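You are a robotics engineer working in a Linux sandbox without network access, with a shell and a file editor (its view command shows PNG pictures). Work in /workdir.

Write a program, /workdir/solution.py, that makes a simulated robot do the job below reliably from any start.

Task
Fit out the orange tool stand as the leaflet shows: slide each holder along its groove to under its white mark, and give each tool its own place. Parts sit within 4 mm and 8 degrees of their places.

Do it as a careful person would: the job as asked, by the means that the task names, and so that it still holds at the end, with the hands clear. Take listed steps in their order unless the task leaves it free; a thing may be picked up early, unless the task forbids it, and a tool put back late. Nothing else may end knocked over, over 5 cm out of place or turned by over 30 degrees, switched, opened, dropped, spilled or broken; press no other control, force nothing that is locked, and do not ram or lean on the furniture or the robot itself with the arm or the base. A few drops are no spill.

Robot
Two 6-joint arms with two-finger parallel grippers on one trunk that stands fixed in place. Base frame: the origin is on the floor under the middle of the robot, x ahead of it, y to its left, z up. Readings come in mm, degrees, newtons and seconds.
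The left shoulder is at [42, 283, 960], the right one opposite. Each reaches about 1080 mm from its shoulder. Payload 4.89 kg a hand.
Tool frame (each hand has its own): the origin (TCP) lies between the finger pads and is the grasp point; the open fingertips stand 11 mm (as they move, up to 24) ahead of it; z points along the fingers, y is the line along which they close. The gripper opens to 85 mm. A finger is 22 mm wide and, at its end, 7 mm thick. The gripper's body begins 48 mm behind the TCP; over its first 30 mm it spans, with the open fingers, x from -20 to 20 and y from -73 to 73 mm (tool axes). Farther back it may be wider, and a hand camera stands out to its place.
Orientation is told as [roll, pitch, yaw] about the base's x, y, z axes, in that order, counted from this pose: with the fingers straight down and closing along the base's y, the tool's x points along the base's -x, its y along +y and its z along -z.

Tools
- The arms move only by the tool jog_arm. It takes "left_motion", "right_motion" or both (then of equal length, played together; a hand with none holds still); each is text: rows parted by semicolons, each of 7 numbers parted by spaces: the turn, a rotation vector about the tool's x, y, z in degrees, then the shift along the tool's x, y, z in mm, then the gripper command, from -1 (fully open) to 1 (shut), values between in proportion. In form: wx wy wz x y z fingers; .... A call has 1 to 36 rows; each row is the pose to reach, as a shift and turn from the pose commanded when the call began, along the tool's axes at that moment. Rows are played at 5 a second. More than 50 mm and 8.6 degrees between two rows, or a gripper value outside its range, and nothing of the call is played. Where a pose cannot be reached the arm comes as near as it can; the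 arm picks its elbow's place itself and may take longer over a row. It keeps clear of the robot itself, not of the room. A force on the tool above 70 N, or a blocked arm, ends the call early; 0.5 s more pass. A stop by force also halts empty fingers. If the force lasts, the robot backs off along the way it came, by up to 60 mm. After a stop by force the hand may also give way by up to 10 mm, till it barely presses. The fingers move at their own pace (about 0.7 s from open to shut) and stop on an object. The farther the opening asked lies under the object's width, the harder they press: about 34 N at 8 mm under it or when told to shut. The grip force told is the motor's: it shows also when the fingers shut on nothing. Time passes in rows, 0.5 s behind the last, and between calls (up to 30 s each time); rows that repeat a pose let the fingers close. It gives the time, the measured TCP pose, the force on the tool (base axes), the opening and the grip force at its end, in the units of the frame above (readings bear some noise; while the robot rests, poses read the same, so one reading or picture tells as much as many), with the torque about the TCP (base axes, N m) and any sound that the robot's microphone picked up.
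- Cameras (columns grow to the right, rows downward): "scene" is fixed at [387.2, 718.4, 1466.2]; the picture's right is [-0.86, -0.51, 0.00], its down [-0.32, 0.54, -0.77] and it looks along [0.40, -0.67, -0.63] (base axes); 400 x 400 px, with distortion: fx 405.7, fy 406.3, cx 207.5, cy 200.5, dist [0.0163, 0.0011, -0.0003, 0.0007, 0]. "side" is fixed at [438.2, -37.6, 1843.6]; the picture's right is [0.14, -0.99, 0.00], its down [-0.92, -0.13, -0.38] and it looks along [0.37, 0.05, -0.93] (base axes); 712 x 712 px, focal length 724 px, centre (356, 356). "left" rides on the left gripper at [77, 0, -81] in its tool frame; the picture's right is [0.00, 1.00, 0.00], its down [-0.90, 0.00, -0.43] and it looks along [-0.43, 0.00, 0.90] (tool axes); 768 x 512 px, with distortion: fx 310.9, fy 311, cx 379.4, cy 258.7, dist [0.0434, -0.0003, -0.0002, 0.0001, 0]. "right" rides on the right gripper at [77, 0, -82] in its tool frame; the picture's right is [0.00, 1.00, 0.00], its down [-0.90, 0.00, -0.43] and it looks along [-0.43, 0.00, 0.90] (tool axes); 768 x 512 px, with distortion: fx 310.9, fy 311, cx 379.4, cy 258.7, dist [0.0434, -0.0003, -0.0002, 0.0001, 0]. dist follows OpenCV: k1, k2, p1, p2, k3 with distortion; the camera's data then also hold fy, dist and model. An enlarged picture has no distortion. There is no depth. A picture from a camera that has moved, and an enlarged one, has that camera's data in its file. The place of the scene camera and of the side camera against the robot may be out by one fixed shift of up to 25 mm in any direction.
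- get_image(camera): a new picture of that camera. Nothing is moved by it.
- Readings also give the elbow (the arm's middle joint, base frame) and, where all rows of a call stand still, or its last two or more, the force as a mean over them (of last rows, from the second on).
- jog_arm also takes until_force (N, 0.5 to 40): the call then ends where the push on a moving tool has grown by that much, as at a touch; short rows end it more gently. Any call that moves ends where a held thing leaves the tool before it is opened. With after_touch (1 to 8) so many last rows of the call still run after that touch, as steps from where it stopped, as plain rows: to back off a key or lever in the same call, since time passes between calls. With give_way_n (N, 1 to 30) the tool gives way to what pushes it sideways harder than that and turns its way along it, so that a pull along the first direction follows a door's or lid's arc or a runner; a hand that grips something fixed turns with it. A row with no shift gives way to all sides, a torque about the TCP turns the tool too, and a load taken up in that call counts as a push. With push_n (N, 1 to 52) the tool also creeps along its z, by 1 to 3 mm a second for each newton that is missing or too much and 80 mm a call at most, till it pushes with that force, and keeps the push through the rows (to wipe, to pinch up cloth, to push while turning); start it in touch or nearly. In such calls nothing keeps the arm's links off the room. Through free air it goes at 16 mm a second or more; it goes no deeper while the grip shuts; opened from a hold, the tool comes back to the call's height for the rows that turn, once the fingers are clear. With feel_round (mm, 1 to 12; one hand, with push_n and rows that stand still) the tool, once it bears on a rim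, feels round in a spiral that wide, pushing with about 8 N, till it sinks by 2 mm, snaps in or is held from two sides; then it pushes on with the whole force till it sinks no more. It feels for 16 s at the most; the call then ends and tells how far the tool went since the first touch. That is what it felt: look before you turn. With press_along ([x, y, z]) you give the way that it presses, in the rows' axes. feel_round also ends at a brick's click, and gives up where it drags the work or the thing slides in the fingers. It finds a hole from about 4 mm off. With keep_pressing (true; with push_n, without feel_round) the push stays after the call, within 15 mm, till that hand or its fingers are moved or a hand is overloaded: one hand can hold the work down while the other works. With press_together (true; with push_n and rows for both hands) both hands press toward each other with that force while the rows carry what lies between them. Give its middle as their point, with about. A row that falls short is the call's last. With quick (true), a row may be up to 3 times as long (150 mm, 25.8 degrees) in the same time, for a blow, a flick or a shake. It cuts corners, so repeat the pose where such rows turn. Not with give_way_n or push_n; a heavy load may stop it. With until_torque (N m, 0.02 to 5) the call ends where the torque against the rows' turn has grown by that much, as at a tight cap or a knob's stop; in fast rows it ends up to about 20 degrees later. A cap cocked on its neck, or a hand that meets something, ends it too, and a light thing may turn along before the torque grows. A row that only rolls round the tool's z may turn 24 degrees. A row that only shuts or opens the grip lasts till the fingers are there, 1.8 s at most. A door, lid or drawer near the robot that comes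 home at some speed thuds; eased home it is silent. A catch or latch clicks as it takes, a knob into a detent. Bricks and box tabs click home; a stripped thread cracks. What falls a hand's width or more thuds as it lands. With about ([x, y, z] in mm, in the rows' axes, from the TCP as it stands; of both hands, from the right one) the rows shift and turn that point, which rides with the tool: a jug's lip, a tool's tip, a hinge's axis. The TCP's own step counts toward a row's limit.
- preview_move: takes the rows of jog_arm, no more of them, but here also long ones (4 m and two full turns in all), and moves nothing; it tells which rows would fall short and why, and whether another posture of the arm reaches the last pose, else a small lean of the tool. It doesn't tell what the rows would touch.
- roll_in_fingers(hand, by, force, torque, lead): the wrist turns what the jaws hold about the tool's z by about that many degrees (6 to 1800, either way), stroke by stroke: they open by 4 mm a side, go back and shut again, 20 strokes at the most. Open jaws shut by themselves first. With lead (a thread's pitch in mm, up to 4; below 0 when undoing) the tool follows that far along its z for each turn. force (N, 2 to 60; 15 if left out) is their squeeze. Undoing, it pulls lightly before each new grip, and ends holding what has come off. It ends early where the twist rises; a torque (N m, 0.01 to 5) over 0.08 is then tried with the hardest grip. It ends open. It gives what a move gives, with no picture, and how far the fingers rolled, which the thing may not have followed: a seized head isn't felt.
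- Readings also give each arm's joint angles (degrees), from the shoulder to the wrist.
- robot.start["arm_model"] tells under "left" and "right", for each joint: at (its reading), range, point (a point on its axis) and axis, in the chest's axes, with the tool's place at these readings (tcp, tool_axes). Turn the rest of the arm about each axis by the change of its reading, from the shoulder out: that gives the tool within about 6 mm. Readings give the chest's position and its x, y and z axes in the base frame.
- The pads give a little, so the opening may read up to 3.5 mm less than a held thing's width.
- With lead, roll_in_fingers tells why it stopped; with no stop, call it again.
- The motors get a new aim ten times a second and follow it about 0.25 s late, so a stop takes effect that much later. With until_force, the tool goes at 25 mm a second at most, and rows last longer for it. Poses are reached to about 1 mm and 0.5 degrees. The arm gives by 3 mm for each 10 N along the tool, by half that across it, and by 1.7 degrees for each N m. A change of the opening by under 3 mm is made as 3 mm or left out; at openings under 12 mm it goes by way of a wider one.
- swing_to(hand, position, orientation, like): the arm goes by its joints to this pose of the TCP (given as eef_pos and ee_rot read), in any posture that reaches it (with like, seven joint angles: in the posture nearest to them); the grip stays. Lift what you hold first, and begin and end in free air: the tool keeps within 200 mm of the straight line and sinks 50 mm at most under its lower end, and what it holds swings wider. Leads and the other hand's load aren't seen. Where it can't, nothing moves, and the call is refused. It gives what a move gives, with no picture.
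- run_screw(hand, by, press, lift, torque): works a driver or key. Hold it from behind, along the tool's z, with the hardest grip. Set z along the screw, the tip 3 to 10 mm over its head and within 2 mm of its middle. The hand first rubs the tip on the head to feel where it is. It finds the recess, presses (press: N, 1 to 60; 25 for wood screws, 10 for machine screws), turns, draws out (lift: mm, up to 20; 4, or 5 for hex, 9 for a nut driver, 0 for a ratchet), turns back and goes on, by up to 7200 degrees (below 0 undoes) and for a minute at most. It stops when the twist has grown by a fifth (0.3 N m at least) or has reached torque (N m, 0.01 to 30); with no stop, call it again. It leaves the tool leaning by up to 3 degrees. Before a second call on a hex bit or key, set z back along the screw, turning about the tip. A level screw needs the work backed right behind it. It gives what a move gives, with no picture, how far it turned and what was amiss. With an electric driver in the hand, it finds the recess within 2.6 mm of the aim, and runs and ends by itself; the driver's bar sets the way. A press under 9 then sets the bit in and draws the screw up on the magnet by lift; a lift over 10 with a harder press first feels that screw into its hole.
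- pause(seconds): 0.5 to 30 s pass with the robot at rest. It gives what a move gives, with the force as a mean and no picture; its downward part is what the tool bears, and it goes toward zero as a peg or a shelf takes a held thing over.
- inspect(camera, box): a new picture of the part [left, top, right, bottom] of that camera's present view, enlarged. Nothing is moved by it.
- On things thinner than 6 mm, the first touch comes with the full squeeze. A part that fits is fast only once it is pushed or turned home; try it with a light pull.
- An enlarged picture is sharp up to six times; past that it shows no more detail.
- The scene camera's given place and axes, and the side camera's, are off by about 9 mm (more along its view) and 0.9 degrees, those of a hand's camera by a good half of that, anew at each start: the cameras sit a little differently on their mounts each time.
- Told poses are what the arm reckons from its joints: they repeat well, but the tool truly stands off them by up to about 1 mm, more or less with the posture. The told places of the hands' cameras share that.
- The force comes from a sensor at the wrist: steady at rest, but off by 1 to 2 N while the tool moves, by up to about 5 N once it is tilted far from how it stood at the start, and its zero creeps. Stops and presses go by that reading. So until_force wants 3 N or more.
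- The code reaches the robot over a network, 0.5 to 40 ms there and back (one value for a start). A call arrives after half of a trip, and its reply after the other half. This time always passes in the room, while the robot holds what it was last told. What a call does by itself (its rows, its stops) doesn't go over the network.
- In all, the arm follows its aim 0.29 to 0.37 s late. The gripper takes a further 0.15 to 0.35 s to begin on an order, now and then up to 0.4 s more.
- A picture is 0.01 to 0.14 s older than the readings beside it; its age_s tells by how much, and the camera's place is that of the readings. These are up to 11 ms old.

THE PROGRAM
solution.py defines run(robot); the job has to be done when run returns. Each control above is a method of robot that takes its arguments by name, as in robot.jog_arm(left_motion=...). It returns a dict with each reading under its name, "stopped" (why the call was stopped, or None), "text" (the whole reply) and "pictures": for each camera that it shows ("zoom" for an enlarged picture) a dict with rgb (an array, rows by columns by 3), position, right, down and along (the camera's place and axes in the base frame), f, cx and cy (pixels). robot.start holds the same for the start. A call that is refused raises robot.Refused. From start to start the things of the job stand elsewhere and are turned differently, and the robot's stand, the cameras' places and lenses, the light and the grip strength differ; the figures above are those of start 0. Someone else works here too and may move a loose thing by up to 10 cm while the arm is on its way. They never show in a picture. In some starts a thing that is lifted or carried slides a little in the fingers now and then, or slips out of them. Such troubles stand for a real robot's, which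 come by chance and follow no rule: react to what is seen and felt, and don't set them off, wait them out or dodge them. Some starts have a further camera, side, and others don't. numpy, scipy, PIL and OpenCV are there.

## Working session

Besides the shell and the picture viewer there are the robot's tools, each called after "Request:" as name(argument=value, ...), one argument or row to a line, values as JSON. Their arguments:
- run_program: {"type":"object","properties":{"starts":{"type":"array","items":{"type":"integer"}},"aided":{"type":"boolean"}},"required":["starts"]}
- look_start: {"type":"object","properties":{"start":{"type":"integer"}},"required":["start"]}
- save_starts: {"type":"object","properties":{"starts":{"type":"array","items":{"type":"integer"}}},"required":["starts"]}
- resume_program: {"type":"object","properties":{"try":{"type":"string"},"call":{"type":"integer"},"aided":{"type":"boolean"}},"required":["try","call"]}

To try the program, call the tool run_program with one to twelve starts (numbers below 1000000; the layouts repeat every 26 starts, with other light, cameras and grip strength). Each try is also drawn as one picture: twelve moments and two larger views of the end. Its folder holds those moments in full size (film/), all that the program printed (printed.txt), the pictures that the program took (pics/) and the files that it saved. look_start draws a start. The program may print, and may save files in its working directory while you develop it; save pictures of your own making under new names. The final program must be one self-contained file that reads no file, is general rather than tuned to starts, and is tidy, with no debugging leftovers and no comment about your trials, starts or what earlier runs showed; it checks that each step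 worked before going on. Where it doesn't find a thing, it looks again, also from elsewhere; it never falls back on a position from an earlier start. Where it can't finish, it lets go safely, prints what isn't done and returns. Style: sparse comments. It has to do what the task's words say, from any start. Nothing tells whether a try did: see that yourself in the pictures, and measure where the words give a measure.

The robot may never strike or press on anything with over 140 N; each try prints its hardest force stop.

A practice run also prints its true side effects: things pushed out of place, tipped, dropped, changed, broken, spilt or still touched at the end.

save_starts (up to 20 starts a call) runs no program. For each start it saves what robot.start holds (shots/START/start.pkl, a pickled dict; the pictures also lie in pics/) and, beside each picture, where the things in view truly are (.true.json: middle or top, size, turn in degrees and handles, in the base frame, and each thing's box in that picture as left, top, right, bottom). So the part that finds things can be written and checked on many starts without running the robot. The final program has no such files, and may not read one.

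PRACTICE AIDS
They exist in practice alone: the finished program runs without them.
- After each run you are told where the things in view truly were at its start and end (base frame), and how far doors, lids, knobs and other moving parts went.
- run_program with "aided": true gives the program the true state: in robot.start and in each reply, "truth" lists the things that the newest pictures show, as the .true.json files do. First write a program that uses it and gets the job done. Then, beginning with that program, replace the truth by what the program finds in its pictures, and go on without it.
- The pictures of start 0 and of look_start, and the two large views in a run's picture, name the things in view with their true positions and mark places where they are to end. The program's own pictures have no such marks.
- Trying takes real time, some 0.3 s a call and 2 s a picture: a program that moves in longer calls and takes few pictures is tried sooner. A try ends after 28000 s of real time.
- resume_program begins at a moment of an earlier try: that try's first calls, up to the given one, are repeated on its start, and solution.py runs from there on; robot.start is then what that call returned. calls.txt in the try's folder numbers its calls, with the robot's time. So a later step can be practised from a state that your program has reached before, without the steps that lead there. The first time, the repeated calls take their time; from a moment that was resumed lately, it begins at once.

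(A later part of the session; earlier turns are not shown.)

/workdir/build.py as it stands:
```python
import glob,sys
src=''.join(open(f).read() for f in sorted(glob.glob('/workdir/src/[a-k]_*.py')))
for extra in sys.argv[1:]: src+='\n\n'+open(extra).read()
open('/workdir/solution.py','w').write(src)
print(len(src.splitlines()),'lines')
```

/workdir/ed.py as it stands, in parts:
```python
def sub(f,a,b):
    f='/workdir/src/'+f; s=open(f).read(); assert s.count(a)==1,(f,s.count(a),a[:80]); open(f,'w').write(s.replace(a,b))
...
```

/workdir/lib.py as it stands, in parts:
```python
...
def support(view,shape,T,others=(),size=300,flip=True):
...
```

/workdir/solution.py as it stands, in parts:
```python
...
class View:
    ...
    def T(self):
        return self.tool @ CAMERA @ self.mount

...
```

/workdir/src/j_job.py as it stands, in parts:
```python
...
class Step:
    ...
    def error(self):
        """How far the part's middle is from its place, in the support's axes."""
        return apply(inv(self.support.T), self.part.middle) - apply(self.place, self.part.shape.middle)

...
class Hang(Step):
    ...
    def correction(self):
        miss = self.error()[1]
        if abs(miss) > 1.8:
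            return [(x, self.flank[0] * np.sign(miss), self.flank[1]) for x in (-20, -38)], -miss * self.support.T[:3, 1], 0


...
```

```bash
cd /workdir; cat src/i_plan.py src/b_stand.py; cat dev_x.py dev_resume.py dev_log.py
```

```text
# ---------------------------------------------------------------- choosing a grasp

CLEAR, BACK, APART = 32.0, 60.0, 100.0


class Rating:
    """The cost of each of many ways for the tool, and the loose parts that block it. tools has a row for each
    station of the ways; at the last one the fingers open and draw back, by a length or a shift. carried are the load's
    gaps to the bodies."""

    def __init__(self, shop, arm, part, tools, closed, opened, back, carried=FAR, margin=4):
        self.bodies, stations, count = shop.bodies(part), len(tools), tools.shape[1]
        loose = np.array([isinstance(body, Part) and not body.placed and body.name != "disc" for body in self.bodies])
        back = np.c_[np.zeros((count, 3)), -back * tools[-1, :, :3, 2] if np.isscalar(back) else back]
        self.tools = np.concatenate([tools, [twists(share * back) @ tools[-1] for share in (0, 0.4, 1)]])
        q = np.hstack([joints(arm.hand, self.tools, bend).reshape(stations + 3, count, 6) for bend in (1, -1)])
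        live = np.all(np.abs(np.diff(q, axis=0)) < 40, axis=(0, 2))
        gap, promise = np.tile(np.full((count, len(loose)), carried), (2, 1)), np.where(live, 0.0, -np.inf)
        for k in dict.fromkeys([stations, stations - 1, len(q) - 1, *range(len(q))]):
            index = np.flatnonzero(live)
            balls = arm.balls(q[k, index], np.broadcast_to(closed if k < stations else opened, count)[index % count])
            balls[:, np.r_[:33, -9:0], 3] += margin
            gap[index] = np.minimum(gap[index], gaps(balls, self.bodies))
            least = gap[index][:, ~loose].min(axis=1)
            if k in (0, stations - 1, len(q) - 1):
                least = np.minimum(least, arm.own_gap(balls, arm.other.rest) + margin + 2)
            live[index] = least > 2
            promise[index] += np.minimum(least, 2) + 30 * live[index]
        blocked = (gap < 3) & loose
        tight = 3 * np.clip(1 - gap / [6 if body.name == "bench" else 14 for body in self.bodies], 0, 1) ** 2
        cost = tight.sum(axis=1) + 6 * blocked.sum(axis=1) + 3 * strain(q).max(axis=0) ** 2 + 3 * (q[0, :, 4] < 0)
        best = np.where(live, -1e4 + cost, -promise).reshape(2, count).argmin(axis=0) * count + np.arange(count)
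        self.q, self.blocked, self.promise, self.cost = q[:, best], blocked[best], promise[best], np.where(live, cost, np.inf)[best]

    def blockers(self, index):
        return [body for body, blocked in zip(self.bodies, self.blocked[index]) if blocked]


def lifts(T):
    return np.array([shift(0, 0, z) @ T for z in (50, 25, 0)])


class Options:
    """The best way to use each of a part's grasps along a path, among the part's symmetries."""

    def __init__(self, shop, arm, part, path, back, carried=FAR, wanted=True, blindness=None):
        T, width, _ = part.model.grasps
        self.wanted = np.flatnonzero((width > THIN) & wanted)
        self.count = len(part.model.symmetries)
        self.hands = (part.model.symmetries @ T[self.wanted, None]).reshape(-1, 4, 4)
        width = np.repeat(width[self.wanted], self.count)
        self.rating = Rating(shop, arm, part, path[:, None] @ self.hands, width, width + SPARE, back, carried)
        if blindness:
            self.rating.cost += blindness(self.rating.tools[1] @ CAMERA)
        self.cost, self.clear_cost = np.full((2, len(T)), np.inf)
        self.cost[self.wanted] = self.rating.cost.reshape(-1, self.count).min(axis=1)
        self.clear_cost[self.wanted] = np.where(self.rating.blocked.any(axis=1), np.inf, self.rating.cost).reshape(-1, self.count).min(axis=1)

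    def best(self, grasp):
        first = np.searchsorted(self.wanted, grasp) * self.count
        return first + np.argmin(self.rating.cost[first:first + self.count])


class Pick:
    """How an arm takes a part: hand is the tool's pose in the part's frame, hold the part's in the tool's once the
    fingers have shut, back the shift from which it comes, away the poses that lift the part out."""

    def __init__(self, arm, part, cost, hand, hold, width, ratings):
        self.arm, self.part, self.cost, self.hand, self.hold, self.width = arm, part, cost, hand, hold, width
        rating, index = ratings[0]
        self.ready = min(width + SPARE, WIDE_OPEN)
        way = inv(rating.tools[-3, index]) @ rating.tools[:, index]
        self.start, self.back, self.away = rating.q[-1, index], way[-1, :3, 3], way[-5::-1]
        self.blockers = list(dict.fromkeys(body for rating, index in ratings for body in rating.blockers(index)))
        self.q = np.vstack([rating.q[:, index] for rating, index in ratings])

    @property
    def swept(self):
        """The balls that must stay clear."""
        return self.arm.balls(self.q, self.width + SPARE, moved(self.hold, self.part.model.balls)).reshape(-1, 4)


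def cheapest(picks):
    return min(picks, key=lambda pick: pick.cost, default=None)


def direct_pick(shop, part, T, places, tried=()):
    """The best grasp of a part lying at T that also suits its place, given each arm's options there."""
    grasps, width, own = part.model.grasps
    picks = []
    for arm, place in zip(shop.arms, places):
        pick = Options(shop, arm, part, lifts(T), BACK, wanted=place.cost < np.inf)
        cost = own + pick.cost + place.cost + 0.3 * arm.parked + shunned(tried, arm, grasps)
        k = np.argmin(cost)
        if cost[k] < np.inf:
            i = pick.best(k)
            ratings = [(pick.rating, i), (place.rating, place.best(k))]
            picks.append(Pick(arm, part, cost[k], pick.hands[i], inv(pick.hands[i]), width[k], ratings))
    return cheapest(picks)


def best_place(shop, part, places):
    """The best way to hold a part at its place, as a pick that stands for no more than that."""
    _, width, own = part.model.grasps
    arm, place = min(zip(shop.arms, places), key=lambda pair: np.min(own + pair[1].cost))
    k = np.argmin(own + place.cost)
    i = place.best(k)
    return Pick(arm, part, own[k] + place.cost[k], place.hands[i], inv(place.hands[i]), width[k], [(place.rating, i)])


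def shunned(tried, arm, hands):
    """A cost for the tool poses that are turned much like those of picks that were tried before."""
    return sum(1.5 * (np.einsum("sij,nij->ns", (pick.part.model.symmetries @ pick.hand)[:, :3, :3], hands[:, :3, :3])
                      .max(axis=1) > 2.9) for pick in tried if pick.arm is arm)


def any_pick(shop, part, tried=()):
    """The best grasp by which a part can be taken from where it is and set down again. If need be it is skewed,
    or off to one side so that the fingers draw the part in as they shut."""
    model, rng, picks = part.model, shop.rng, []
    (grasps, width, _), own = model.grasps, model.lifting_costs
    limit = np.array([24, 10, 24, 5, 28, 3, 1.0])

    def refine(arm, k, spin, skew):
        """Rates grasps with rows of a twist and a share of straight up in the way back. Returns variants of the best."""
        side = np.minimum(np.abs(skew[:, 4]), (WIDE_OPEN - 8 - width[k]) / 2)
        opened = np.minimum(width[k] + SPARE + 1.8 * side, WIDE_OPEN)
        skewed = np.c_[skew[:, :4], np.sign(skew[:, 4]) * side, skew[:, 5] + fingertip(width[k]) - fingertip(width[k] + 2 * side)]
        square = model.symmetries[spin] @ grasps[k]
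        tools = part.T @ square @ twists(skewed)
        keep = np.flatnonzero(tools[:, 2, 2] < 0.05)
        keep = keep[reachable(arm.hand, tools[keep])][:2000]
        if not len(keep):
            return None
        k, spin, skew, side, opened, skewed, square, tools = (a[keep] for a in (k, spin, skew, side, opened, skewed, square, tools))
        hands, held, up = inv(part.T) @ tools, square @ twists(skewed * (0, 1, 0, 1, 0, 1)), np.abs(skew[:, 6:])
        back = BACK * unit(up * EZ - (1 - up) * tools[:, :3, 2])
        fingers = moved(hands, gripper(opened))
        passing = [fingers[:, j::2] + share * np.c_[back @ part.T[:3, :3], 0 * k][:, None] for j, share in enumerate((0.2, 0.45))]
        fingers = np.concatenate([fingers, *passing, moved(held, gripper(width[k] + 4)[:, FINGER_BALLS:])], axis=1)
        scrape = np.maximum(0.5 - np.min(model.walls.distance(fingers[..., :3]) - fingers[..., 3], axis=1), 0)
        lifted = shift(0, 0, 20) @ tools
        rating = Rating(shop, arm, part, np.array([twists(np.c_[0 * back, back]) @ lifted, lifted, tools]), width[k], opened, back, margin=0)
        cost = rating.cost + own[k] + (norm(skew[:, :3] * (1, 0, 0.7)) / 8) ** 2 + side / 3 + up[:, 0] + shunned(tried, arm, hands)
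        cost[scrape > 0] = np.inf
        order = np.lexsort((3 * scrape - rating.promise, cost))
        i = order[0]
        if cost[i] < np.inf:
            picks.append(Pick(arm, part, cost[i], hands[i], inv(held[i]), width[k[i]], [(rating, i)]))
            picks[-1].ready = opened[i]
        firsts = order[np.sort(np.unique((k * 100 + spin)[order], return_index=True)[1])]
        order = np.tile(np.r_[order[:8], firsts[:16]], 30)
        change = limit * rng.normal(size=(len(order), 7)) * rng.choice([0, 0.04, 0.12, 0.4], (len(order), 1), p=[0.04, 0.32, 0.32, 0.32])
        return k[order], spin[order], np.clip(skew[order] + change, -limit, limit)

    count = 60000
    trials = {arm: (rng.integers(len(grasps), size=count), rng.integers(len(model.symmetries), size=count),
                    limit * rng.uniform(-1, 1, (count, 7)) * rng.choice([0, 0.3, 1], (count, 1))) for arm in shop.arms}
    for rounds in range(30):
        trials = {arm: refine(arm, *trial) for arm, trial in trials.items() if trial}
        if picks and cheapest(picks).cost < 3 + 1.5 * rounds:
            break
    return cheapest(picks)


def hand_gaps(hand, opening, hands, widths):
    """How far a hand that lets go and draws back keeps from each of other hands that come to take hold."""
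    def swept(width):
        return np.concatenate([gripper(width + SPARE)[..., ::2, :], gripper(width)[..., 1::2, :],
                               moved(shift(0, 0, -40), gripper(width + SPARE)[..., 1::2, :])], axis=-2)

    mine = moved(hand, swept(opening))
    return np.array([(cdist(balls[:, :3], mine[:, :3]) - balls[:, 3:] - mine[:, 3]).min() for balls in moved(hands, swept(widths))])


def handover(shop, giver, places):
    """Where the giver holds its load out, how the other arm takes it, and whether that suits the load's place.
    If it does not, it lets the giver take the load back in a way that does."""
    taker, part, rng = giver.other, giver.load, shop.rng
    grasps, width, own = part.model.grasps
    back, onward = (own + places[shop.arms.index(arm)].clear_cost for arm in (giver, taker))
    k = np.unique(np.r_[np.argsort(onward)[:100], rng.choice(np.flatnonzero(width > THIN), 500)])
    hands = part.model.symmetries[rng.integers(len(part.model.symmetries), size=len(k))] @ grasps[k]

    def crowding(hand, opening):
        gap = hand_gaps(hand, opening, hands, width[k])
        return np.where(gap > 5, 4 * np.clip(1 - gap / 30, 0, 1), np.inf)

    cost = np.min([onward[k]] + [own[k] + 20 + back[j] + crowding(grasps[j], width[j]) for j in np.argsort(back)[:24:4]], axis=0)
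    cost += crowding(inv(giver.hold), giver.opening)
    if cost.min() == np.inf:
        raise Trouble(f"the {part.name} cannot be passed from hand to hand")
    chance = np.exp(-cost + cost.min())
    i = rng.choice(len(k), 40000, p=chance / chance.sum())
    T = shop.board.T @ twists(np.c_[Rotation.random(len(i), random_state=rng).as_rotvec(degrees=True),
                                    rng.uniform((*BENCH_LOW + 50, 100), (0, 500, 400), (len(i), 3))])
    keep = np.flatnonzero(reachable(giver.hand, T @ inv(giver.hold)) & reachable(taker.hand, T @ hands[i]))[:1500]
    i, T = i[keep], T[keep]
    giving = Rating(shop, giver, part, (T @ inv(giver.hold))[None], giver.opening, giver.opening + SPARE, APART, margin=15,
                    carried=gaps(moved(T, part.model.balls + (0, 0, 0, 20)), shop.bodies(part)))
    taking = Rating(shop, taker, part, (T @ hands[i])[None], width[k[i]], width[k[i]] + SPARE, APART, margin=15)
    a, b = (arm.balls(rating.q[0], WIDE_OPEN)[:, np.r_[:33, -9:0]] for arm, rating in ((giver, giving), (taker, taking)))
    free = np.minimum(ball_gaps(a[:, :33], b), ball_gaps(a, b[:, :33])) > 50
    cost = cost[i] + giving.cost + taking.cost + T[:, 2, 3] / 100 + norm((giving.q[0] - giver.q) * STRIDE) / 1000
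    cost = np.where(free & ~giving.blocked.any(axis=1) & ~taking.blocked.any(axis=1), cost, np.inf)
    if cost.min(initial=np.inf) == np.inf:
        raise Trouble(f"there is no room to pass the {part.name} from hand to hand")
    n = np.argmin(cost)
    return giving.q[0, n], Pick(taker, part, cost[n], hands[i[n]], inv(hands[i[n]]), width[k[i[n]]], [(taking, n)]), onward[k[i[n]]] < np.inf


# ---------------------------------------------------------------- the stand and the bench
# The stand's frame lies on the bench under the middle of the board's face: x into the board, y left, z up.

BOARD_END, BOARD_TOP = 230.0, 240.0
BOTTOM_GROOVE, MIDDLE_GROOVE, TOP_GROOVE = GROOVES = 48.7, 126.7, 204.7
MARKS = {"pocket": (-125.0, BOTTOM_GROOVE), "walnut rack": (35.0, MIDDLE_GROOVE), "beech rack": (160.0, TOP_GROOVE),
         "inner peg": (-75.0, TOP_GROOVE), "outer peg": (-178.0, TOP_GROOVE)}
MARK_CENTRES = np.array([(0, y, z + 20) for y, z in MARKS.values()])
BENCH_LOW, BENCH_HIGH = np.array([-282.0, -451.0]), np.array([205.0, 720.0])


def face_line(y, z):
    return np.array([(0, y[0], z[0]), (0, y[1], z[0]), (0, y[1], z[1]), (0, y[0], z[1])], float), -EX


def board_shape():
    levels = [4.5] + [z + d for z in GROOVES for d in (-2.0, 9.2)] + [BOARD_TOP]
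    slats = [face_line((-BOARD_END, BOARD_END), levels[i:i + 2]) for i in range(0, 8, 2)]
    marks = [face_line((y + 11.5, y - 11.5), (z - 6.8, z + 8.1)) for _, y, z in MARK_CENTRES]
    return Shape([], slats + marks, plain=[box((0, 18), (-BOARD_END, BOARD_END), (4, BOARD_TOP))], orange=True)


def plain(*solids):
    return Shape([], plain=solids)


def furniture():
    """What stands fixed around the board."""
    feet = [box((-121, 41), (y - 12, y + 12), (0, 5)) for y in (-195, 195)]
    posts = [box((18, 38), (y - 12, y + 12), (0, 232)) for y in (-195, 195)]
    leaflet = box((0, 60), (-252, 252), (-10, 305), shift(211, 0, 123) @ turn(EY, 27.8))
    holes = [(ring(7.7, 45) + (-46, 346 + y, 0), EZ) for y in (-58, 0, 58)]
    return {"bench": plain(box((-282, 411), (-451, 1400), (-60, 0))),
            "wall": plain(box((435, 600), (-1500, 1500), (0, 1500))),
            "board": board_shape(),
            "feet": Shape(feet),
            "posts": Shape(posts),
            "shelf": plain(box((208, 460), (-245, 245), (0, 110)), leaflet),
            "block": Shape([box((-66, -26), (261, 431), (0, 45))], holes),
            "disc stand": Shape([box((-115, -75), (-419, -315), (0, 26))]),
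            "clamp post": plain(box((-5, 45), (480, 530), (0, 142))),
            "bowl kit": plain(box((-240, -125), (483, 960), (0, 24)), box((-125, -85), (572, 960), (0, 24)),
                              lathe((66, 0), (66, 42), frame=shift(10, 635, 0)), box((-125, 65), (738, 960), (0, 50))),
            "bowl leaflet": plain(box((150, 420), (610, 1100), (0, 300)))}
def run(robot):
    w = resumed(robot, '025_start9', 83)
    for n in 'walnut rack', 'silver centre', 'beech rack', 'walnut rack': w.work(w.step_of[w.parts[n]])
    for a in w.arms: w.park(a)
    log('end')
def resumed(robot, run, n):
    s = _pickle.load(open(f'/workdir/runs/{run}/v{n:03d}.pkl', 'rb'))
    robot = _Robot(robot); robot.start = dict(robot.start); robot.start['pictures'] = {h: dict(rgb=np.zeros((512, 768, 3))) for h in HANDS}
    w = Fitter(robot)
    for b in w.fixed.values(): b.T = s['board']
    for k, (T, p) in s['parts'].items(): w.parts[k].T, w.parts[k].placed = T, p
    for m in range(n, 0, -1):
        t = _pickle.load(open(f'/workdir/runs/{run}/v{m:03d}.pkl', 'rb')); arm = w.arms[HANDS.index(t['hand'])]
        if np.allclose(arm.mount, np.eye(4)): arm.mount[:] = t['mount']
    w.choose_rests()
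    for a in w.arms: a.asked = a.opening
    return w
import time as _time, pickle as _pickle, traceback as _tb
np.set_printoptions(precision=2, suppress=True, linewidth=200)
_LOG = open('log.txt', 'w', buffering=1)
_S = dict(t=0, calls=0, pics=0, shop=None)
def log(*a): print(f"[{_S['calls']} t{_S['t']:.0f} c{_time.process_time():.0f}]", *a, file=_LOG)
def six(T): return np.r_[np.degrees(rotvec(T)), T[:3, 3]]
class _Robot:
    def __init__(self, r): self.r, self.start, self.Refused = r, r.start, r.Refused
    def __getattr__(self, n):
        def call(**k):
            rep = getattr(self.r, n)(**k); _S['calls'] += 1; _S['t'] = rep.get('t', _S['t'])
            if n == 'jog_arm' and (rep['stopped'] or 'until_force' in k):
                h = 'left' if 'left_motion' in k else 'right'
                log('   jog', h[0], k.get('until_force'), 'F', np.array(rep[h + '_contact_force']), 'op', rep[h + '_opening'], str(rep['stopped'])[:70], np.array(rep[h + '_joint angles']) if 'blocked' in str(rep['stopped']) else '')
            for line in rep['text'].split('\n'):
                if 'leant' in line or 'struck' in line or 'microphone' in line or 'sound' in line: log('   TEXT', line)
            if n == 'swing_to': log('   swing', np.array(k['like']), np.array(rep[k['hand'] + '_joint angles']) - k['like'], rep['stopped'])
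            if n == 'jog_arm' and rep.get('sound'): log('   sound', rep['sound'])
            return rep
        return call
def _wrap(cls, name, before=None, after=None):
    f = getattr(cls, name) if cls else globals()[name]
    def g(*a, **k):
        keep = before(*a, **k) if before else None
        try: r = f(*a, **k)
        except Trouble as e:
            log('  !', name, e); raise
        if after: after(keep, r, *a, **k)
        return r
    if cls: setattr(cls, name, g)
    else: globals()[name] = g
def _save(keep, v, arm, *a, **k):
    _S['pics'] += 1; w = _S['shop']
    _pickle.dump(dict(png=cv2.imencode('.png', v.rgb)[1], f=v.f, c=v.centre, balls=v.balls, hand=arm.hand, mount=v.mount.copy(), T=arm.T, q=arm.q, opening=arm.opening,
        load=arm.load and arm.load.name, hold=arm.hold, board=w.board.T, parts={n: (p.T, p.placed) for n, p in w.parts.items()}), open(f"v{_S['pics']:03d}.pkl", 'wb'))
    log('   look', _S['pics'], arm.hand[0])
_wrap(Arm, 'look', None, _save)
_S['fits'] = []
_wrap(Fit, '__init__', None, lambda k, r, fit, *a, **kw: _S.__setitem__('fits', _S['fits'][-40:] + [fit]))
def _ag(n=1): return ' '.join(f'{f.agreement:.2f}/{f.seen:.0f}' for f in _S['fits'][-n:])
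def _st(T): return six(inv(_S['shop'].board.T) @ T)
_wrap(Workshop, 'survey', None, lambda k, r, w: log('survey', six(w.board.T), six(w.left.mount), six(w.right.mount), '\n' + '\n'.join(f'     {n} {None if p.T is None else p.middle}' for n, p in w.parts.items())))
_wrap(Workshop, 'sight_load', lambda w, arm, v: (arm.hold, _S['fits'].clear()), lambda k, r, w, arm, v: log('  hold', six(arm.hold @ inv(k[0])), len(_S['fits']), f"{_S['fits'][0].agreement:.2f} best {max(f.agreement for f in _S['fits']):.2f}/{_S['fits'][0].seen:.0f}"))
_wrap(Workshop, 'sight_board', None, lambda k, r, w, v, near: log('  board', apply(r @ inv(w.board.T), near) - near, _ag()))
_wrap(Workshop, 'sight_holder', lambda *a: _S['fits'].clear(), lambda k, r, w, v, b, near: log('  holder', b.name, None if r is None else round((inv(w.board.T) @ b.T)[1, 3] - MARKS[b.name][0], 1), len(_S['fits']) - 1, f"{_S['fits'][1].agreement:.2f} best {max(f.agreement for f in _S['fits'][1:]):.2f}/{_S['fits'][1].seen:.0f}"))
_wrap(Arm, 'feel', lambda arm, d: (arm.T, _S['t']), lambda k, r, arm, d: log('  feel', arm.T[:3, 3] - k[0][:3, 3], f"{_S['t'] - k[1]:.0f} s", arm.force))
_wrap(Hang, 'runs_true', None, lambda k, r, s, w, arm: log('  true', r, apply(inv(s.support.T) @ s.part.T, (0, 0, NECK)) - (0, s.mouth, s.groove), _st(s.part.T)[:3]))
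_wrap(Fitter, 'let_go', lambda w, arm, *a: log('  let_go', arm.load.name, _st(arm.T @ arm.hold)[3:]))
_wrap(Workshop, 'confirm', lambda w, v, p: p.T, lambda k, r, w, v, p: log('  confirm', p.name, six(inv(k) @ p.T), f'{Fit([v], p.shape, p.T, freedoms(), w.bodies(p), (0.5,)).agreement:.2f}'))
_wrap(Workshop, 'seek', lambda w, p: log(' seek', p.name), lambda k, r, w, p: log(' found', p.name, p.middle, _st(p.T)))
_wrap(Search, 'find', None, lambda k, r, s, m, *a, **kw: log('   find', [n for n, p in _S['shop'].parts.items() if p.model is m][0], f'{r[0]:.2f}'))
_wrap(Fitter, 'take', lambda w, p: log(' take', p.part.name, p.arm.hand, f'cost {p.cost:.1f} w {p.width}', 'z', (p.part.T @ p.hand)[:3, 2], 'x', (p.part.T @ p.hand)[:3, 0]), lambda k, r, w, p: log('  held', p.arm.opening, p.arm.force))
_wrap(Fitter, 'set_down', lambda w, arm, *a: (arm.load, log(' set_down'))[0], lambda k, r, w, arm, *a: log('  put', k.name, k.middle, _st(k.T)))
_wrap(Fitter, 'bring', lambda w, arm, s: log(' bring'), lambda k, r, w, arm, s: log('  at z', arm.T[:3, 2], 'x', arm.T[:3, 0]))
_wrap(Fitter, 'push', lambda w, p, pt, way, o: (p.T, log(' push', p.name, way))[0], lambda k, r, w, p, *a: log('  pushed', p.T[:3, 3] - k[:3, 3]))
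_wrap(Fitter, 'check', None, lambda k, r, w, s: log(' check', s.part.name, s.error(), np.array(s.part.off(s.goal)), _ag()))
_wrap(Fitter, 'do', lambda w, s: log('DO', s.part.name))
_wrap(Fitter, '__init__', None, lambda k, r, w, robot: _S.__setitem__('shop', w))
_run = run
def run(robot):
    try: _run(_Robot(robot))
    except Exception:
        log(_tb.format_exc()); raise
    finally: log('end')
_wrap(None, 'handover', None, lambda k, r, w, g, p: log(' handover', g.hand, r[0], f'cost {r[1].cost:.1f}', r[1].hand[:3, 3], r[1].hand[:3, 2], r[1].start, r[2]))
_wrap(Fitter, 'grasp', None, lambda k, r, w, p: log('  grasped', p.arm.hand, p.arm.opening, p.arm.force))
```

```bash
cd /workdir; ls runs; grep -v "look\|board" runs/031*/log.txt | cut -c1-200 | head -120
```

```text
002_start0
004_start0
005_start0
006_start0
006_start26
007_start0
008_start0
008_start1
008_start5
009_start5
010_start0
010_start1
010_start10
010_start11
010_start12
010_start2
010_start3
010_start4
010_start5
010_start6
010_start8
010_start9
012_start0
013_start0
014_start0
014_start2
014_start3
014_start4
014_start6
014_start8
015_start0
015_start2
015_start3
015_start4
016_start4
017_start1
017_start5
017_start9
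018_start13
018_start17
018_start21
018_start25
018_start5
019_start25
022_start13
022_start25
023_start13
023_start18
023_start25
024_start13
025_start20
025_start25
025_start9
026_start9
027_start9
028_start9
029_start9
030_start9
031_start9
[0 t0 c1] DO walnut rack
[1 t0 c1]   holder walnut rack 15.5 14 0.53 best 0.85/148
[1 t0 c1]  check walnut rack [-0.   15.53 -0.  ] [15.53  0.  ] 0.50/169
[1 t0 c1]  push walnut rack [2. 0. 0.]
[5 t910 c2]    jog r 12 F [-1.3 -0.2 -0.4] op 0.0 stopped in row 5 (right hand): the force on the tool changed by as muc 
[7 t912 c2]   pushed [0. 0. 0.]
[9 t914 c3]   holder walnut rack 28.4 14 0.44 best 0.82/152
[9 t914 c3]  check walnut rack [-0.   28.39 -0.  ] [28.39  0.  ] 0.48/135
[9 t914 c3]  push walnut rack [  0.03 -28.39  -0.  ]
[9 t914 c3]  push walnut rack [  0.03 -28.39  -0.  ]
[13 t924 c4]    jog r 12 F [-1.6  7.3  1. ] op 0.0 None 
[15 t926 c4]   pushed [  0.02 -26.84  -0.  ]
[15 t926 c4]   pushed [  0.02 -26.84  -0.  ]
[17 t928 c4]   holder walnut rack 4.5 1 0.83 best 0.83/106
[17 t928 c4]  check walnut rack [-0.    4.49 -0.  ] [4.49 0.  ] 0.83/106
[17 t928 c4]  push walnut rack [2. 0. 0.]
[21 t938 c5]    jog r 12 F [-8.7 -0.2  0.4] op 0.0 None 
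[23 t940 c5]   pushed [0.02 0.   0.  ]
[25 t942 c6]   holder walnut rack 4.1 1 0.80 best 0.80/147
[25 t942 c6]  check walnut rack [-0.    4.06 -0.  ] [4.06 0.  ] 0.80/147
[25 t942 c6]  push walnut rack [ 0.   -4.06 -0.  ]
[25 t942 c6]  push walnut rack [ 0.   -4.06 -0.  ]
[29 t952 c7]    jog r 12 F [-2.2  5.3 -0.3] op 0.0 None 
[31 t954 c7]   pushed [ 0.   -2.34 -0.  ]
[31 t954 c7]   pushed [ 0.   -2.34 -0.  ]
[33 t956 c7]   holder walnut rack 4.1 1 0.86 best 0.86/111
[33 t956 c7]  check walnut rack [-0.   4.1 -0. ] [4.1 0. ] 0.86/111
[33 t956 c7]  push walnut rack [2. 0. 0.]
[37 t965 c8]    jog r 12 F [-7.7 -0.7  0. ] op 0.0 None 
[39 t967 c8]   pushed [0.02 0.   0.  ]
[41 t969 c8]   holder walnut rack 3.8 1 0.88 best 0.88/134
[41 t969 c8]  check walnut rack [-0.    3.78 -0.  ] [3.78 0.  ] 0.88/134
[41 t969 c8]  push walnut rack [ 0.   -3.78 -0.  ]
[41 t969 c9]  push walnut rack [ 0.   -3.78 -0.  ]
[45 t977 c10]    jog r 12 F [-1.   5.1 -0.3] op 0.0 None 
[47 t980 c10]   pushed [ 0.   -1.96 -0.  ]
[47 t980 c10]   pushed [ 0.   -1.96 -0.  ]
[49 t982 c10]   holder walnut rack 4.0 1 0.87 best 0.87/112
[49 t982 c10]  check walnut rack [-0.    3.99 -0.  ] [3.99 0.  ] 0.87/112
[49 t982 c10]  push walnut rack [2. 0. 0.]
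[53 t992 c11]    jog r 12 F [-7.5  0.  -0.7] op 0.0 None 
[55 t994 c11]   pushed [0.12 0.   0.  ]
[57 t996 c11]   holder walnut rack 3.4 1 0.81 best 0.81/147
[57 t996 c11]  check walnut rack [-0.    3.43 -0.  ] [3.43 0.  ] 0.81/147
[57 t996 c11]  push walnut rack [ 0.   -3.43 -0.  ]
[57 t996 c12]  push walnut rack [ 0.   -3.43 -0.  ]
[61 t1006 c13]    jog r 12 F [-1.6  4.6  0.3] op 0.0 None 
[63 t1008 c13]   pushed [ 0.   -1.81 -0.  ]
[63 t1008 c13]   pushed [ 0.   -1.81 -0.  ]
[65 t1010 c13]   holder walnut rack 3.9 1 0.87 best 0.87/111
[65 t1010 c13]  check walnut rack [-0.    3.91 -0.  ] [3.91 0.  ] 0.87/111
[65 t1010 c13] DO silver centre
[66 t1010 c13]   holder walnut rack 3.8 1 0.90 best 0.90/108
[66 t1010 c13]  check silver centre [-0.61  0.08  0.47] [0.78 0.64] 0.82/65
[66 t1010 c13] DO beech rack
[68 t1014 c13]   holder beech rack 1.9 1 0.80 best 0.80/129
[68 t1014 c13]  check beech rack [-0.    1.86 -0.  ] [1.86 0.  ] 0.80/129
[68 t1014 c13]  push beech rack [2. 0. 0.]
[73 t1026 c15]    jog r 12 F [-9.3 -0.6  0.2] op 0.0 None 
[75 t1028 c15]   pushed [0.3 0.  0. ]
[77 t1030 c15]   holder beech rack 2.5 1 0.79 best 0.79/182
[77 t1030 c15]  check beech rack [-0.    2.49 -0.  ] [2.49 0.  ] 0.79/182
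[77 t1030 c15]  push beech rack [ 0.   -2.49 -0.  ]
[82 t1046 c16]    jog l 12 F [-3.3  5.3  0.1] op 0.0 None 
[84 t1049 c16]   pushed [ 0.   -1.38 -0.  ]
[86 t1051 c16]   holder beech rack 1.7 1 0.89 best 0.89/123
[86 t1051 c16]  check beech rack [-0.    1.66 -0.  ] [1.66 0.  ] 0.89/123
[86 t1051 c16] DO walnut rack
[88 t1055 c16]   holder walnut rack 3.8 1 0.85 best 0.85/151
[88 t1055 c16]  check walnut rack [-0.    3.83 -0.  ] [3.83 0.  ] 0.85/151
[88 t1055 c16]  push walnut rack [2. 0. 0.]
[93 t1066 c17]    jog l 12 F [-6.6  1.7 -0.5] op 0.0 None 
[95 t1069 c17]   pushed [0.32 0.   0.  ]
[97 t1071 c18]   holder walnut rack 3.4 1 0.79 best 0.79/146
[97 t1071 c18]  check walnut rack [-0.    3.37 -0.  ] [3.37 0.  ] 0.79/146
[97 t1071 c18]  push walnut rack [ 0.   -3.37 -0.  ]
[97 t1071 c18]  push walnut rack [ 0.   -3.37 -0.  ]
[101 t1080 c19]    jog l 12 F [-3.5  8.1  0.3] op 0.0 None 
[103 t1083 c19]   pushed [ 0.   -1.45 -0.  ]
[103 t1083 c19]   pushed [ 0.   -1.45 -0.  ]
[105 t1085 c19]   holder walnut rack 3.7 1 0.84 best 0.84/110
[105 t1085 c19]  check walnut rack [-0.    3.74 -0.  ] [3.74 0.  ] 0.84/110
[105 t1085 c19]  push walnut rack [2. 0. 0.]
[109 t1094 c20]    jog l 12 F [-7.7  1.9 -1.1] op 0.0 None 
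[111 t1097 c20]   pushed [0.12 0.   0.  ]
[113 t1099 c21]   holder walnut rack 3.1 1 0.79 best 0.79/146
[113 t1099 c21]  check walnut rack [-0.    3.07 -0.  ] [3.07 0.  ] 0.79/146
[113 t1099 c21]  push walnut rack [ 0.   -3.07 -0.  ]
[113 t1099 c21]  push walnut rack [ 0.   -3.07 -0.  ]
[117 t1107 c22]    jog l 12 F [-2.6  5.7  0.5] op 0.0 None 
[119 t1110 c22]   pushed [ 0.   -0.95 -0.  ]
[119 t1110 c22]   pushed [ 0.   -0.95 -0.  ]
[121 t1114 c22]   holder walnut rack 3.5 1 0.89 best 0.89/152
[121 t1114 c22]  check walnut rack [-0.    3.52 -0.  ] [3.52 0.  ] 0.89/152
[121 t1114 c22]  push walnut rack [2. 0. 0.]
[125 t1124 c24]    jog l 12 F [-7.   0.9 -0.1] op 0.0 None 
[127 t1126 c24]   pushed [0.02 0.   0.  ]
[129 t1128 c24]   holder walnut rack 3.0 1 0.78 best 0.78/145
[129 t1128 c24]  check walnut rack [-0.    2.98 -0.  ] [2.98 0.  ] 0.78/145
[129 t1128 c24]  push walnut rack [ 0.   -2.98 -0.  ]
[129 t1128 c25]  push walnut rack [ 0.   -2.98 -0.  ]
[133 t1136 c25]    jog l 12 F [-1.   5.8 -0.5] op 0.0 None 
[135 t1139 c25]   pushed [ 0.   -2.16 -0.  ]
[135 t1139 c25]   pushed [ 0.   -2.16 -0.  ]
[137 t1142 c25]   holder walnut rack 2.3 1 0.87 best 0.87/155
[137 t1142 c25]  check walnut rack [-0.    2.29 -0.  ] [2.29 0.  ] 0.87/155
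[137 t1142 c25]  push walnut rack [2. 0. 0.]
[141 t1152 c27]    jog l 12 F [-6.8  0.9 -0.1] op 0.0 None 
[143 t1155 c27]   pushed [0.22 0.   0.  ]
[145 t1156 c27]   holder walnut rack 1.6 1 0.78 best 0.78/146
[145 t1156 c27]  check walnut rack [-0.    1.61 -0.  ] [1.61 0.  ] 0.78/146
[146 t1163 c27] end
```

```bash
cd /workdir; grep -h -A6 " push " runs/025_start*/log.txt runs/023_start*/log.txt | grep -v "look\|board" | cut -c1-180 | head -150
```

```text
[148 t373 c85]  push walnut rack [  -0.03 -175.6    -0.  ]
[153 t390 c85]    jog l 12 F [0.1 1.1 0.4] op 0.0 None
[154 t394 c85]    jog l 12 F [0.  0.4 0. ] op 0.0 None
[156 t396 c85]   pushed [  -0.03 -175.1    -0.  ]
[158 t398 c85]   holder walnut rack 0.6 1 0.77 best 0.77/203
--
[245 t568 c105]  push beech rack [ -0.01 -37.66  -0.  ]
[250 t582 c105]    jog l 12 F [1.2 3.1 0.2] op 0.0 None
[252 t585 c105]   pushed [ -0.01 -37.25  -0.  ]
[254 t589 c106]   holder beech rack 0.7 1 0.83 best 0.83/207
[254 t589 c106]  check beech rack [-0.    0.66  0.  ] [0.66 0.  ] 0.83/207
--
[460 t971 c126]  push disc [30.22 -0.01  0.77]
[464 t983 c127]    jog r 12 F [-0.3 -2.3  0.5] op 40.3 None
[466 t985 c127]   pushed [30.38 -0.01  0.77]
[468 t987 c127]   holder inner peg -0.1 1 0.80 best 0.80/69
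[468 t987 c128]  check disc [ 0.41 -0.97 -0.07] [1.06 0.82] 0.79/153
--
[486 t1006 c130]  push tape [ 2.2  -0.    0.06]
[490 t1017 c131]    jog r 12 F [-0.1 -2.   1.3] op 40.3 None
[492 t1020 c131]   pushed [ 1.86 -0.    0.05]
[494 t1021 c131]   holder outer peg -0.4 1 0.78 best 0.78/63
[494 t1021 c131]  check tape [-1.03 -1.42 -1.14] [2.09 1.07] 0.78/143
--
[435 t987 c139]  push disc [  0.04 -29.94   0.76]
[439 t998 c140]    jog r 12 F [-0.8 -0.8  0. ] op 40.5 None
[441 t1001 c140]   pushed [  0.04 -29.84   0.76]
[443 t1002 c141]   holder inner peg 0.2 14 0.64 best 0.65/51
[443 t1002 c141]  check disc [ 0.81 -0.75 -0.81] [1.37 1.01] 0.72/132
--
[125 t292 c57]  push walnut rack [   0.15 -175.69   -0.01]
[130 t309 c58]    jog l 12 F [-2.4  2.8  0.3] op 0.0 None
[131 t312 c58]    jog l 12 F [-2.7  2.8  0.2] op 0.0 None
[133 t315 c58]   pushed [   0.15 -175.38   -0.01]
[135 t317 c58]   holder walnut rack 0.3 1 0.86 best 0.86/181
--
[240 t553 c99]  push beech rack [  0.03 -37.73  -0.  ]
[245 t568 c100]    jog l 12 F [-2.3  3.6  0.4] op 0.0 None
[247 t570 c100]   pushed [  0.03 -37.22  -0.  ]
[249 t574 c100]   holder beech rack 0.8 1 0.76 best 0.76/207
[249 t574 c100]  check beech rack [-0.   0.8 -0. ] [0.8 0. ] 0.76/207
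--
[402 t874 c118]  push disc [30.41  0.03  0.77]
[406 t888 c120]    jog r 12 F [-3.9  0.7 -0.6] op 40.0 None
[408 t890 c120]   pushed [30.85  0.03  0.78]
[410 t892 c120]   holder inner peg 1.0 1 0.77 best 0.77/69
[410 t892 c120]  check disc [ 0.65  0.75 -0.12] [1.   0.49] 0.80/150
--
[415 t902 c121]  push walnut rack [  0.01 -14.91  -0.  ]
[415 t902 c122]   pushed [0. 0. 0.]
[416 t902 c122]   holder walnut rack 14.1 1 0.83 best 0.83/148
[416 t902 c122]  check walnut rack [-0.   14.13 -0.  ] [14.13  0.  ] 0.83/148
[416 t902 c122]  push walnut rack [  0.01 -14.13  -0.  ]
[416 t902 c122]   pushed [0. 0. 0.]
[417 t902 c122]   holder walnut rack 18.0 1 0.77 best 0.77/155
[417 t902 c122]  check walnut rack [-0.   18.05 -0.  ] [18.05  0.  ] 0.77/155
[417 t902 c122]  push walnut rack [  0.02 -18.05  -0.  ]
[417 t902 c123]   pushed [0. 0. 0.]
[418 t902 c123]   holder walnut rack 20.5 1 0.79 best 0.79/153
[418 t902 c123]  check walnut rack [-0.  20.5 -0. ] [20.5  0. ] 0.79/153
[418 t902 c123]  push walnut rack [  0.02 -20.5   -0.  ]
[418 t902 c123]   pushed [0. 0. 0.]
[419 t902 c123]   holder walnut rack 21.9 1 0.82 best 0.82/149
[419 t902 c123]  check walnut rack [-0.   21.95 -0.  ] [21.95  0.  ] 0.82/149
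[419 t902 c123]   ! do the walnut rack is 22 mm and 0 degrees off its place
--
[420 t902 c124]  push walnut rack [  0.02 -21.41  -0.  ]
[420 t902 c124]   pushed [0. 0. 0.]
[421 t902 c124]   holder walnut rack 22.8 1 0.80 best 0.80/150
[421 t902 c124]  check walnut rack [-0.   22.84 -0.  ] [22.84  0.  ] 0.80/150
[421 t902 c124]  push walnut rack [  0.02 -22.84  -0.  ]
[421 t902 c125]   pushed [0. 0. 0.]
[422 t902 c125]   holder walnut rack 20.8 1 0.79 best 0.79/153
[422 t902 c125]  check walnut rack [-0.   20.77 -0.  ] [20.77  0.  ] 0.79/153
[422 t902 c125]  push walnut rack [  0.02 -20.77  -0.  ]
[422 t902 c125]   pushed [0. 0. 0.]
[423 t902 c125]   holder walnut rack 24.3 1 0.77 best 0.77/158
[423 t902 c125]  check walnut rack [-0.   24.32 -0.  ] [24.32  0.  ] 0.77/158
[423 t902 c125]  push walnut rack [  0.02 -24.32  -0.  ]
[423 t902 c126]   pushed [0. 0. 0.]
[424 t902 c126]   holder walnut rack 21.2 1 0.80 best 0.80/157
[424 t902 c126]  check walnut rack [-0.   21.21 -0.  ] [21.21  0.  ] 0.80/157
[424 t902 c126]   ! do the walnut rack is 21 mm and 0 degrees off its place
--
[425 t902 c126]  push walnut rack [  0.02 -21.77  -0.  ]
[425 t902 c127]   pushed [0. 0. 0.]
[426 t902 c127]   holder walnut rack 23.4 1 0.83 best 0.83/148
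[426 t902 c127]  check walnut rack [-0.   23.36 -0.  ] [23.36  0.  ] 0.83/148
[426 t902 c127]  push walnut rack [  0.02 -23.36  -0.  ]
[426 t902 c127]   pushed [0. 0. 0.]
[427 t902 c128]   holder walnut rack 17.6 14 0.62 best 0.80/149
[427 t902 c128]  check walnut rack [-0.  17.6 -0. ] [17.6  0. ] 0.42/170
[427 t902 c128]  push walnut rack [  0.02 -17.6   -0.  ]
[427 t902 c128]   pushed [0. 0. 0.]
[428 t902 c128]   holder walnut rack 18.2 1 0.83 best 0.83/149
[428 t902 c128]  check walnut rack [-0.   18.18 -0.  ] [18.18  0.  ] 0.83/149
[428 t902 c128]  push walnut rack [  0.02 -18.18  -0.  ]
[428 t902 c129]   pushed [0. 0. 0.]
[429 t902 c129]   holder walnut rack 17.4 1 0.83 best 0.83/148
[429 t902 c129]  check walnut rack [-0.   17.42 -0.  ] [17.42  0.  ] 0.83/148
[429 t902 c129]   ! do the walnut rack is 17 mm and 0 degrees off its place
--
[430 t902 c129]  push walnut rack [  0.02 -17.7   -0.  ]
[430 t902 c130]   pushed [0. 0. 0.]
[431 t902 c130]   holder walnut rack 20.7 1 0.79 best 0.79/153
[431 t902 c130]  check walnut rack [-0.   20.66 -0.  ] [20.66  0.  ] 0.79/153
[431 t902 c130]  push walnut rack [  0.02 -20.66  -0.  ]
[431 t902 c130]   pushed [0. 0. 0.]
[432 t902 c130]   holder walnut rack 19.6 1 0.82 best 0.82/149
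[432 t902 c130]  check walnut rack [-0.   19.56 -0.  ] [19.56  0.  ] 0.82/149
[432 t902 c130]  push walnut rack [  0.02 -19.56  -0.  ]
[432 t902 c131]   pushed [0. 0. 0.]
[433 t902 c131]   holder walnut rack 26.6 14 0.58 best 0.79/149
[433 t902 c131]  check walnut rack [-0.   26.63 -0.  ] [26.63  0.  ] 0.44/167
[433 t902 c131]  push walnut rack [  0.02 -26.63  -0.  ]
[433 t902 c132]   pushed [0. 0. 0.]
[434 t902 c132]   holder walnut rack 28.5 1 0.78 best 0.78/152
[434 t902 c132]  check walnut rack [-0.   28.48 -0.  ] [28.48  0.  ] 0.78/152
[434 t902 c132]   ! do the walnut rack is 28 mm and 0 degrees off its place
--
[435 t902 c132]  push walnut rack [  0.02 -28.1   -0.  ]
[435 t902 c132]   pushed [0. 0. 0.]
[436 t902 c132]   holder walnut rack 30.9 1 0.78 best 0.78/154
[436 t902 c132]  check walnut rack [-0.   30.87 -0.  ] [30.87  0.  ] 0.78/154
[436 t902 c132]  push walnut rack [  0.03 -30.87  -0.  ]
[436 t902 c133]   pushed [0. 0. 0.]
[437 t902 c133]   holder walnut rack 31.5 1 0.80 best 0.80/148
[437 t902 c133]  check walnut rack [-0.   31.51 -0.  ] [31.51  0.  ] 0.80/148
[437 t902 c133]  push walnut rack [  0.03 -31.51  -0.  ]
[437 t902 c134]   pushed [0. 0. 0.]
[438 t902 c134]   holder walnut rack 31.1 1 0.81 best 0.81/149
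[438 t902 c134]  check walnut rack [-0.   31.12 -0.  ] [31.12  0.  ] 0.81/149
[438 t902 c134]  push walnut rack [  0.03 -31.12  -0.  ]
[438 t902 c134]   pushed [0. 0. 0.]
[439 t902 c134]   holder walnut rack 26.4 1 0.72 best 0.72/163
[439 t902 c134]  check walnut rack [-0.   26.41 -0.  ] [26.41  0.  ] 0.72/163
[439 t902 c134]   ! do the walnut rack is 26 mm and 0 degrees off its place
--
[440 t902 c134]  push walnut rack [  0.02 -27.39  -0.  ]
[440 t902 c135]   pushed [0. 0. 0.]
[441 t902 c135]   holder walnut rack 30.6 1 0.77 best 0.77/154
[441 t902 c135]  check walnut rack [-0.   30.59 -0.  ] [30.59  0.  ] 0.77/154
[441 t902 c135]  push walnut rack [  0.03 -30.59  -0.  ]
[441 t902 c135]   pushed [0. 0. 0.]
[442 t902 c136]   holder walnut rack 27.4 1 0.78 best 0.78/158
[442 t902 c136]  check walnut rack [-0.   27.39 -0.  ] [27.39  0.  ] 0.78/158
[442 t902 c136]  push walnut rack [  0.02 -27.39  -0.  ]
[442 t902 c136]   pushed [0. 0. 0.]
[443 t902 c136]   holder walnut rack 26.0 1 0.80 best 0.80/148
[443 t902 c136]  check walnut rack [-0.   26.04 -0.  ] [26.04  0.  ] 0.80/148
```

```bash
cd /workdir; grep -n "contents" -A3 src/d_parts.py | head -30; cat > /tmp/e.py <<'EOF'
from ed import *
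sub('src/j_job.py', '''        miss = self.error()[1]
        if abs(miss) > 1.8:
            return [(x, self.flank[0] * np.sign(miss), self.flank[1]) for x in (-20, -38)], -miss * self.support.T[:3, 1], 0
''', '''        miss, spring = self.error()[1], 3.0 if self.part.contents else 0.0
        if abs(miss) > max(1.8, 0.85 * spring):
            points = [(x, self.flank[0] * np.sign(miss), self.flank[1]) for x in (-20, -38)]
            return points, -(miss + spring * np.sign(miss)) * self.support.T[:3, 1], 0
''')
EOF
cat ed.py; PYTHONPATH=. python3 /tmp/e.py; python3 build.py dev_log.py; grep -n "spring" solution.py
```

```text
204:    def contents(self):
205-        return [part for part in self.tenants if part.placed]
206-
207-    @property
--
213:        for part in self.contents:
214-            part.T = T @ inv(self.T) @ part.T
215-        self.T = T
216-
def sub(f,a,b):
    f='/workdir/src/'+f; s=open(f).read(); assert s.count(a)==1,(f,s.count(a),a[:80]); open(f,'w').write(s.replace(a,b))
def between(f,a,b,new):
    f='/workdir/src/'+f; s=open(f).read(); assert s.count(a)==1,(f,s.count(a),a); i=s.index(a); j=s.index(b,i+1) if b else len(s); open(f,'w').write(s[:i]+new+s[j:])
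2248 linesTraceback (most recent call last):
  File "/tmp/e.py", line 2, in <module>
    sub('src/j_job.py', '''        miss = self.error()[1]
    ~~~^^^^^^^^^^^^^^^^^^^^^^^^^^^^^^^^^^^^^^^^^^^^^^^^^^
            if abs(miss) > 1.8:
            ^^^^^^^^^^^^^^^^^^^
    ...<4 lines>...
                return points, -(miss + spring * np.sign(miss)) * self.support.T[:3, 1], 0
                ^^^^^^^^^^^^^^^^^^^^^^^^^^^^^^^^^^^^^^^^^^^^^^^^^^^^^^^^^^^^^^^^^^^^^^^^^^
    ''')
    ^^^^
  File "/workdir/ed.py", line 2, in sub
    f='/workdir/src/'+f; s=open(f).read(); assert s.count(a)==1,(f,s.count(a),a[:80]); open(f,'w').write(s.replace(a,b))
                           ~~~~^^^
FileNotFoundError: [Errno 2] No such file or directory: '/workdir/src/src/j_job.py'
```

```bash
cd /workdir; sed -i "s#'src/j_job.py'#'j_job.py'#" /tmp/e.py; PYTHONPATH=. python3 /tmp/e.py; python3 build.py dev_log.py; grep -n "spring" solution.py; cp -r src src_bak_032
```

```text
2249 lines
1766:        miss, spring = self.error()[1], 3.0 if self.part.contents else 0.0
1767:        if abs(miss) > max(1.8, 0.85 * spring):
1769:            return points, -(miss + spring * np.sign(miss)) * self.support.T[:3, 1], 0
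```

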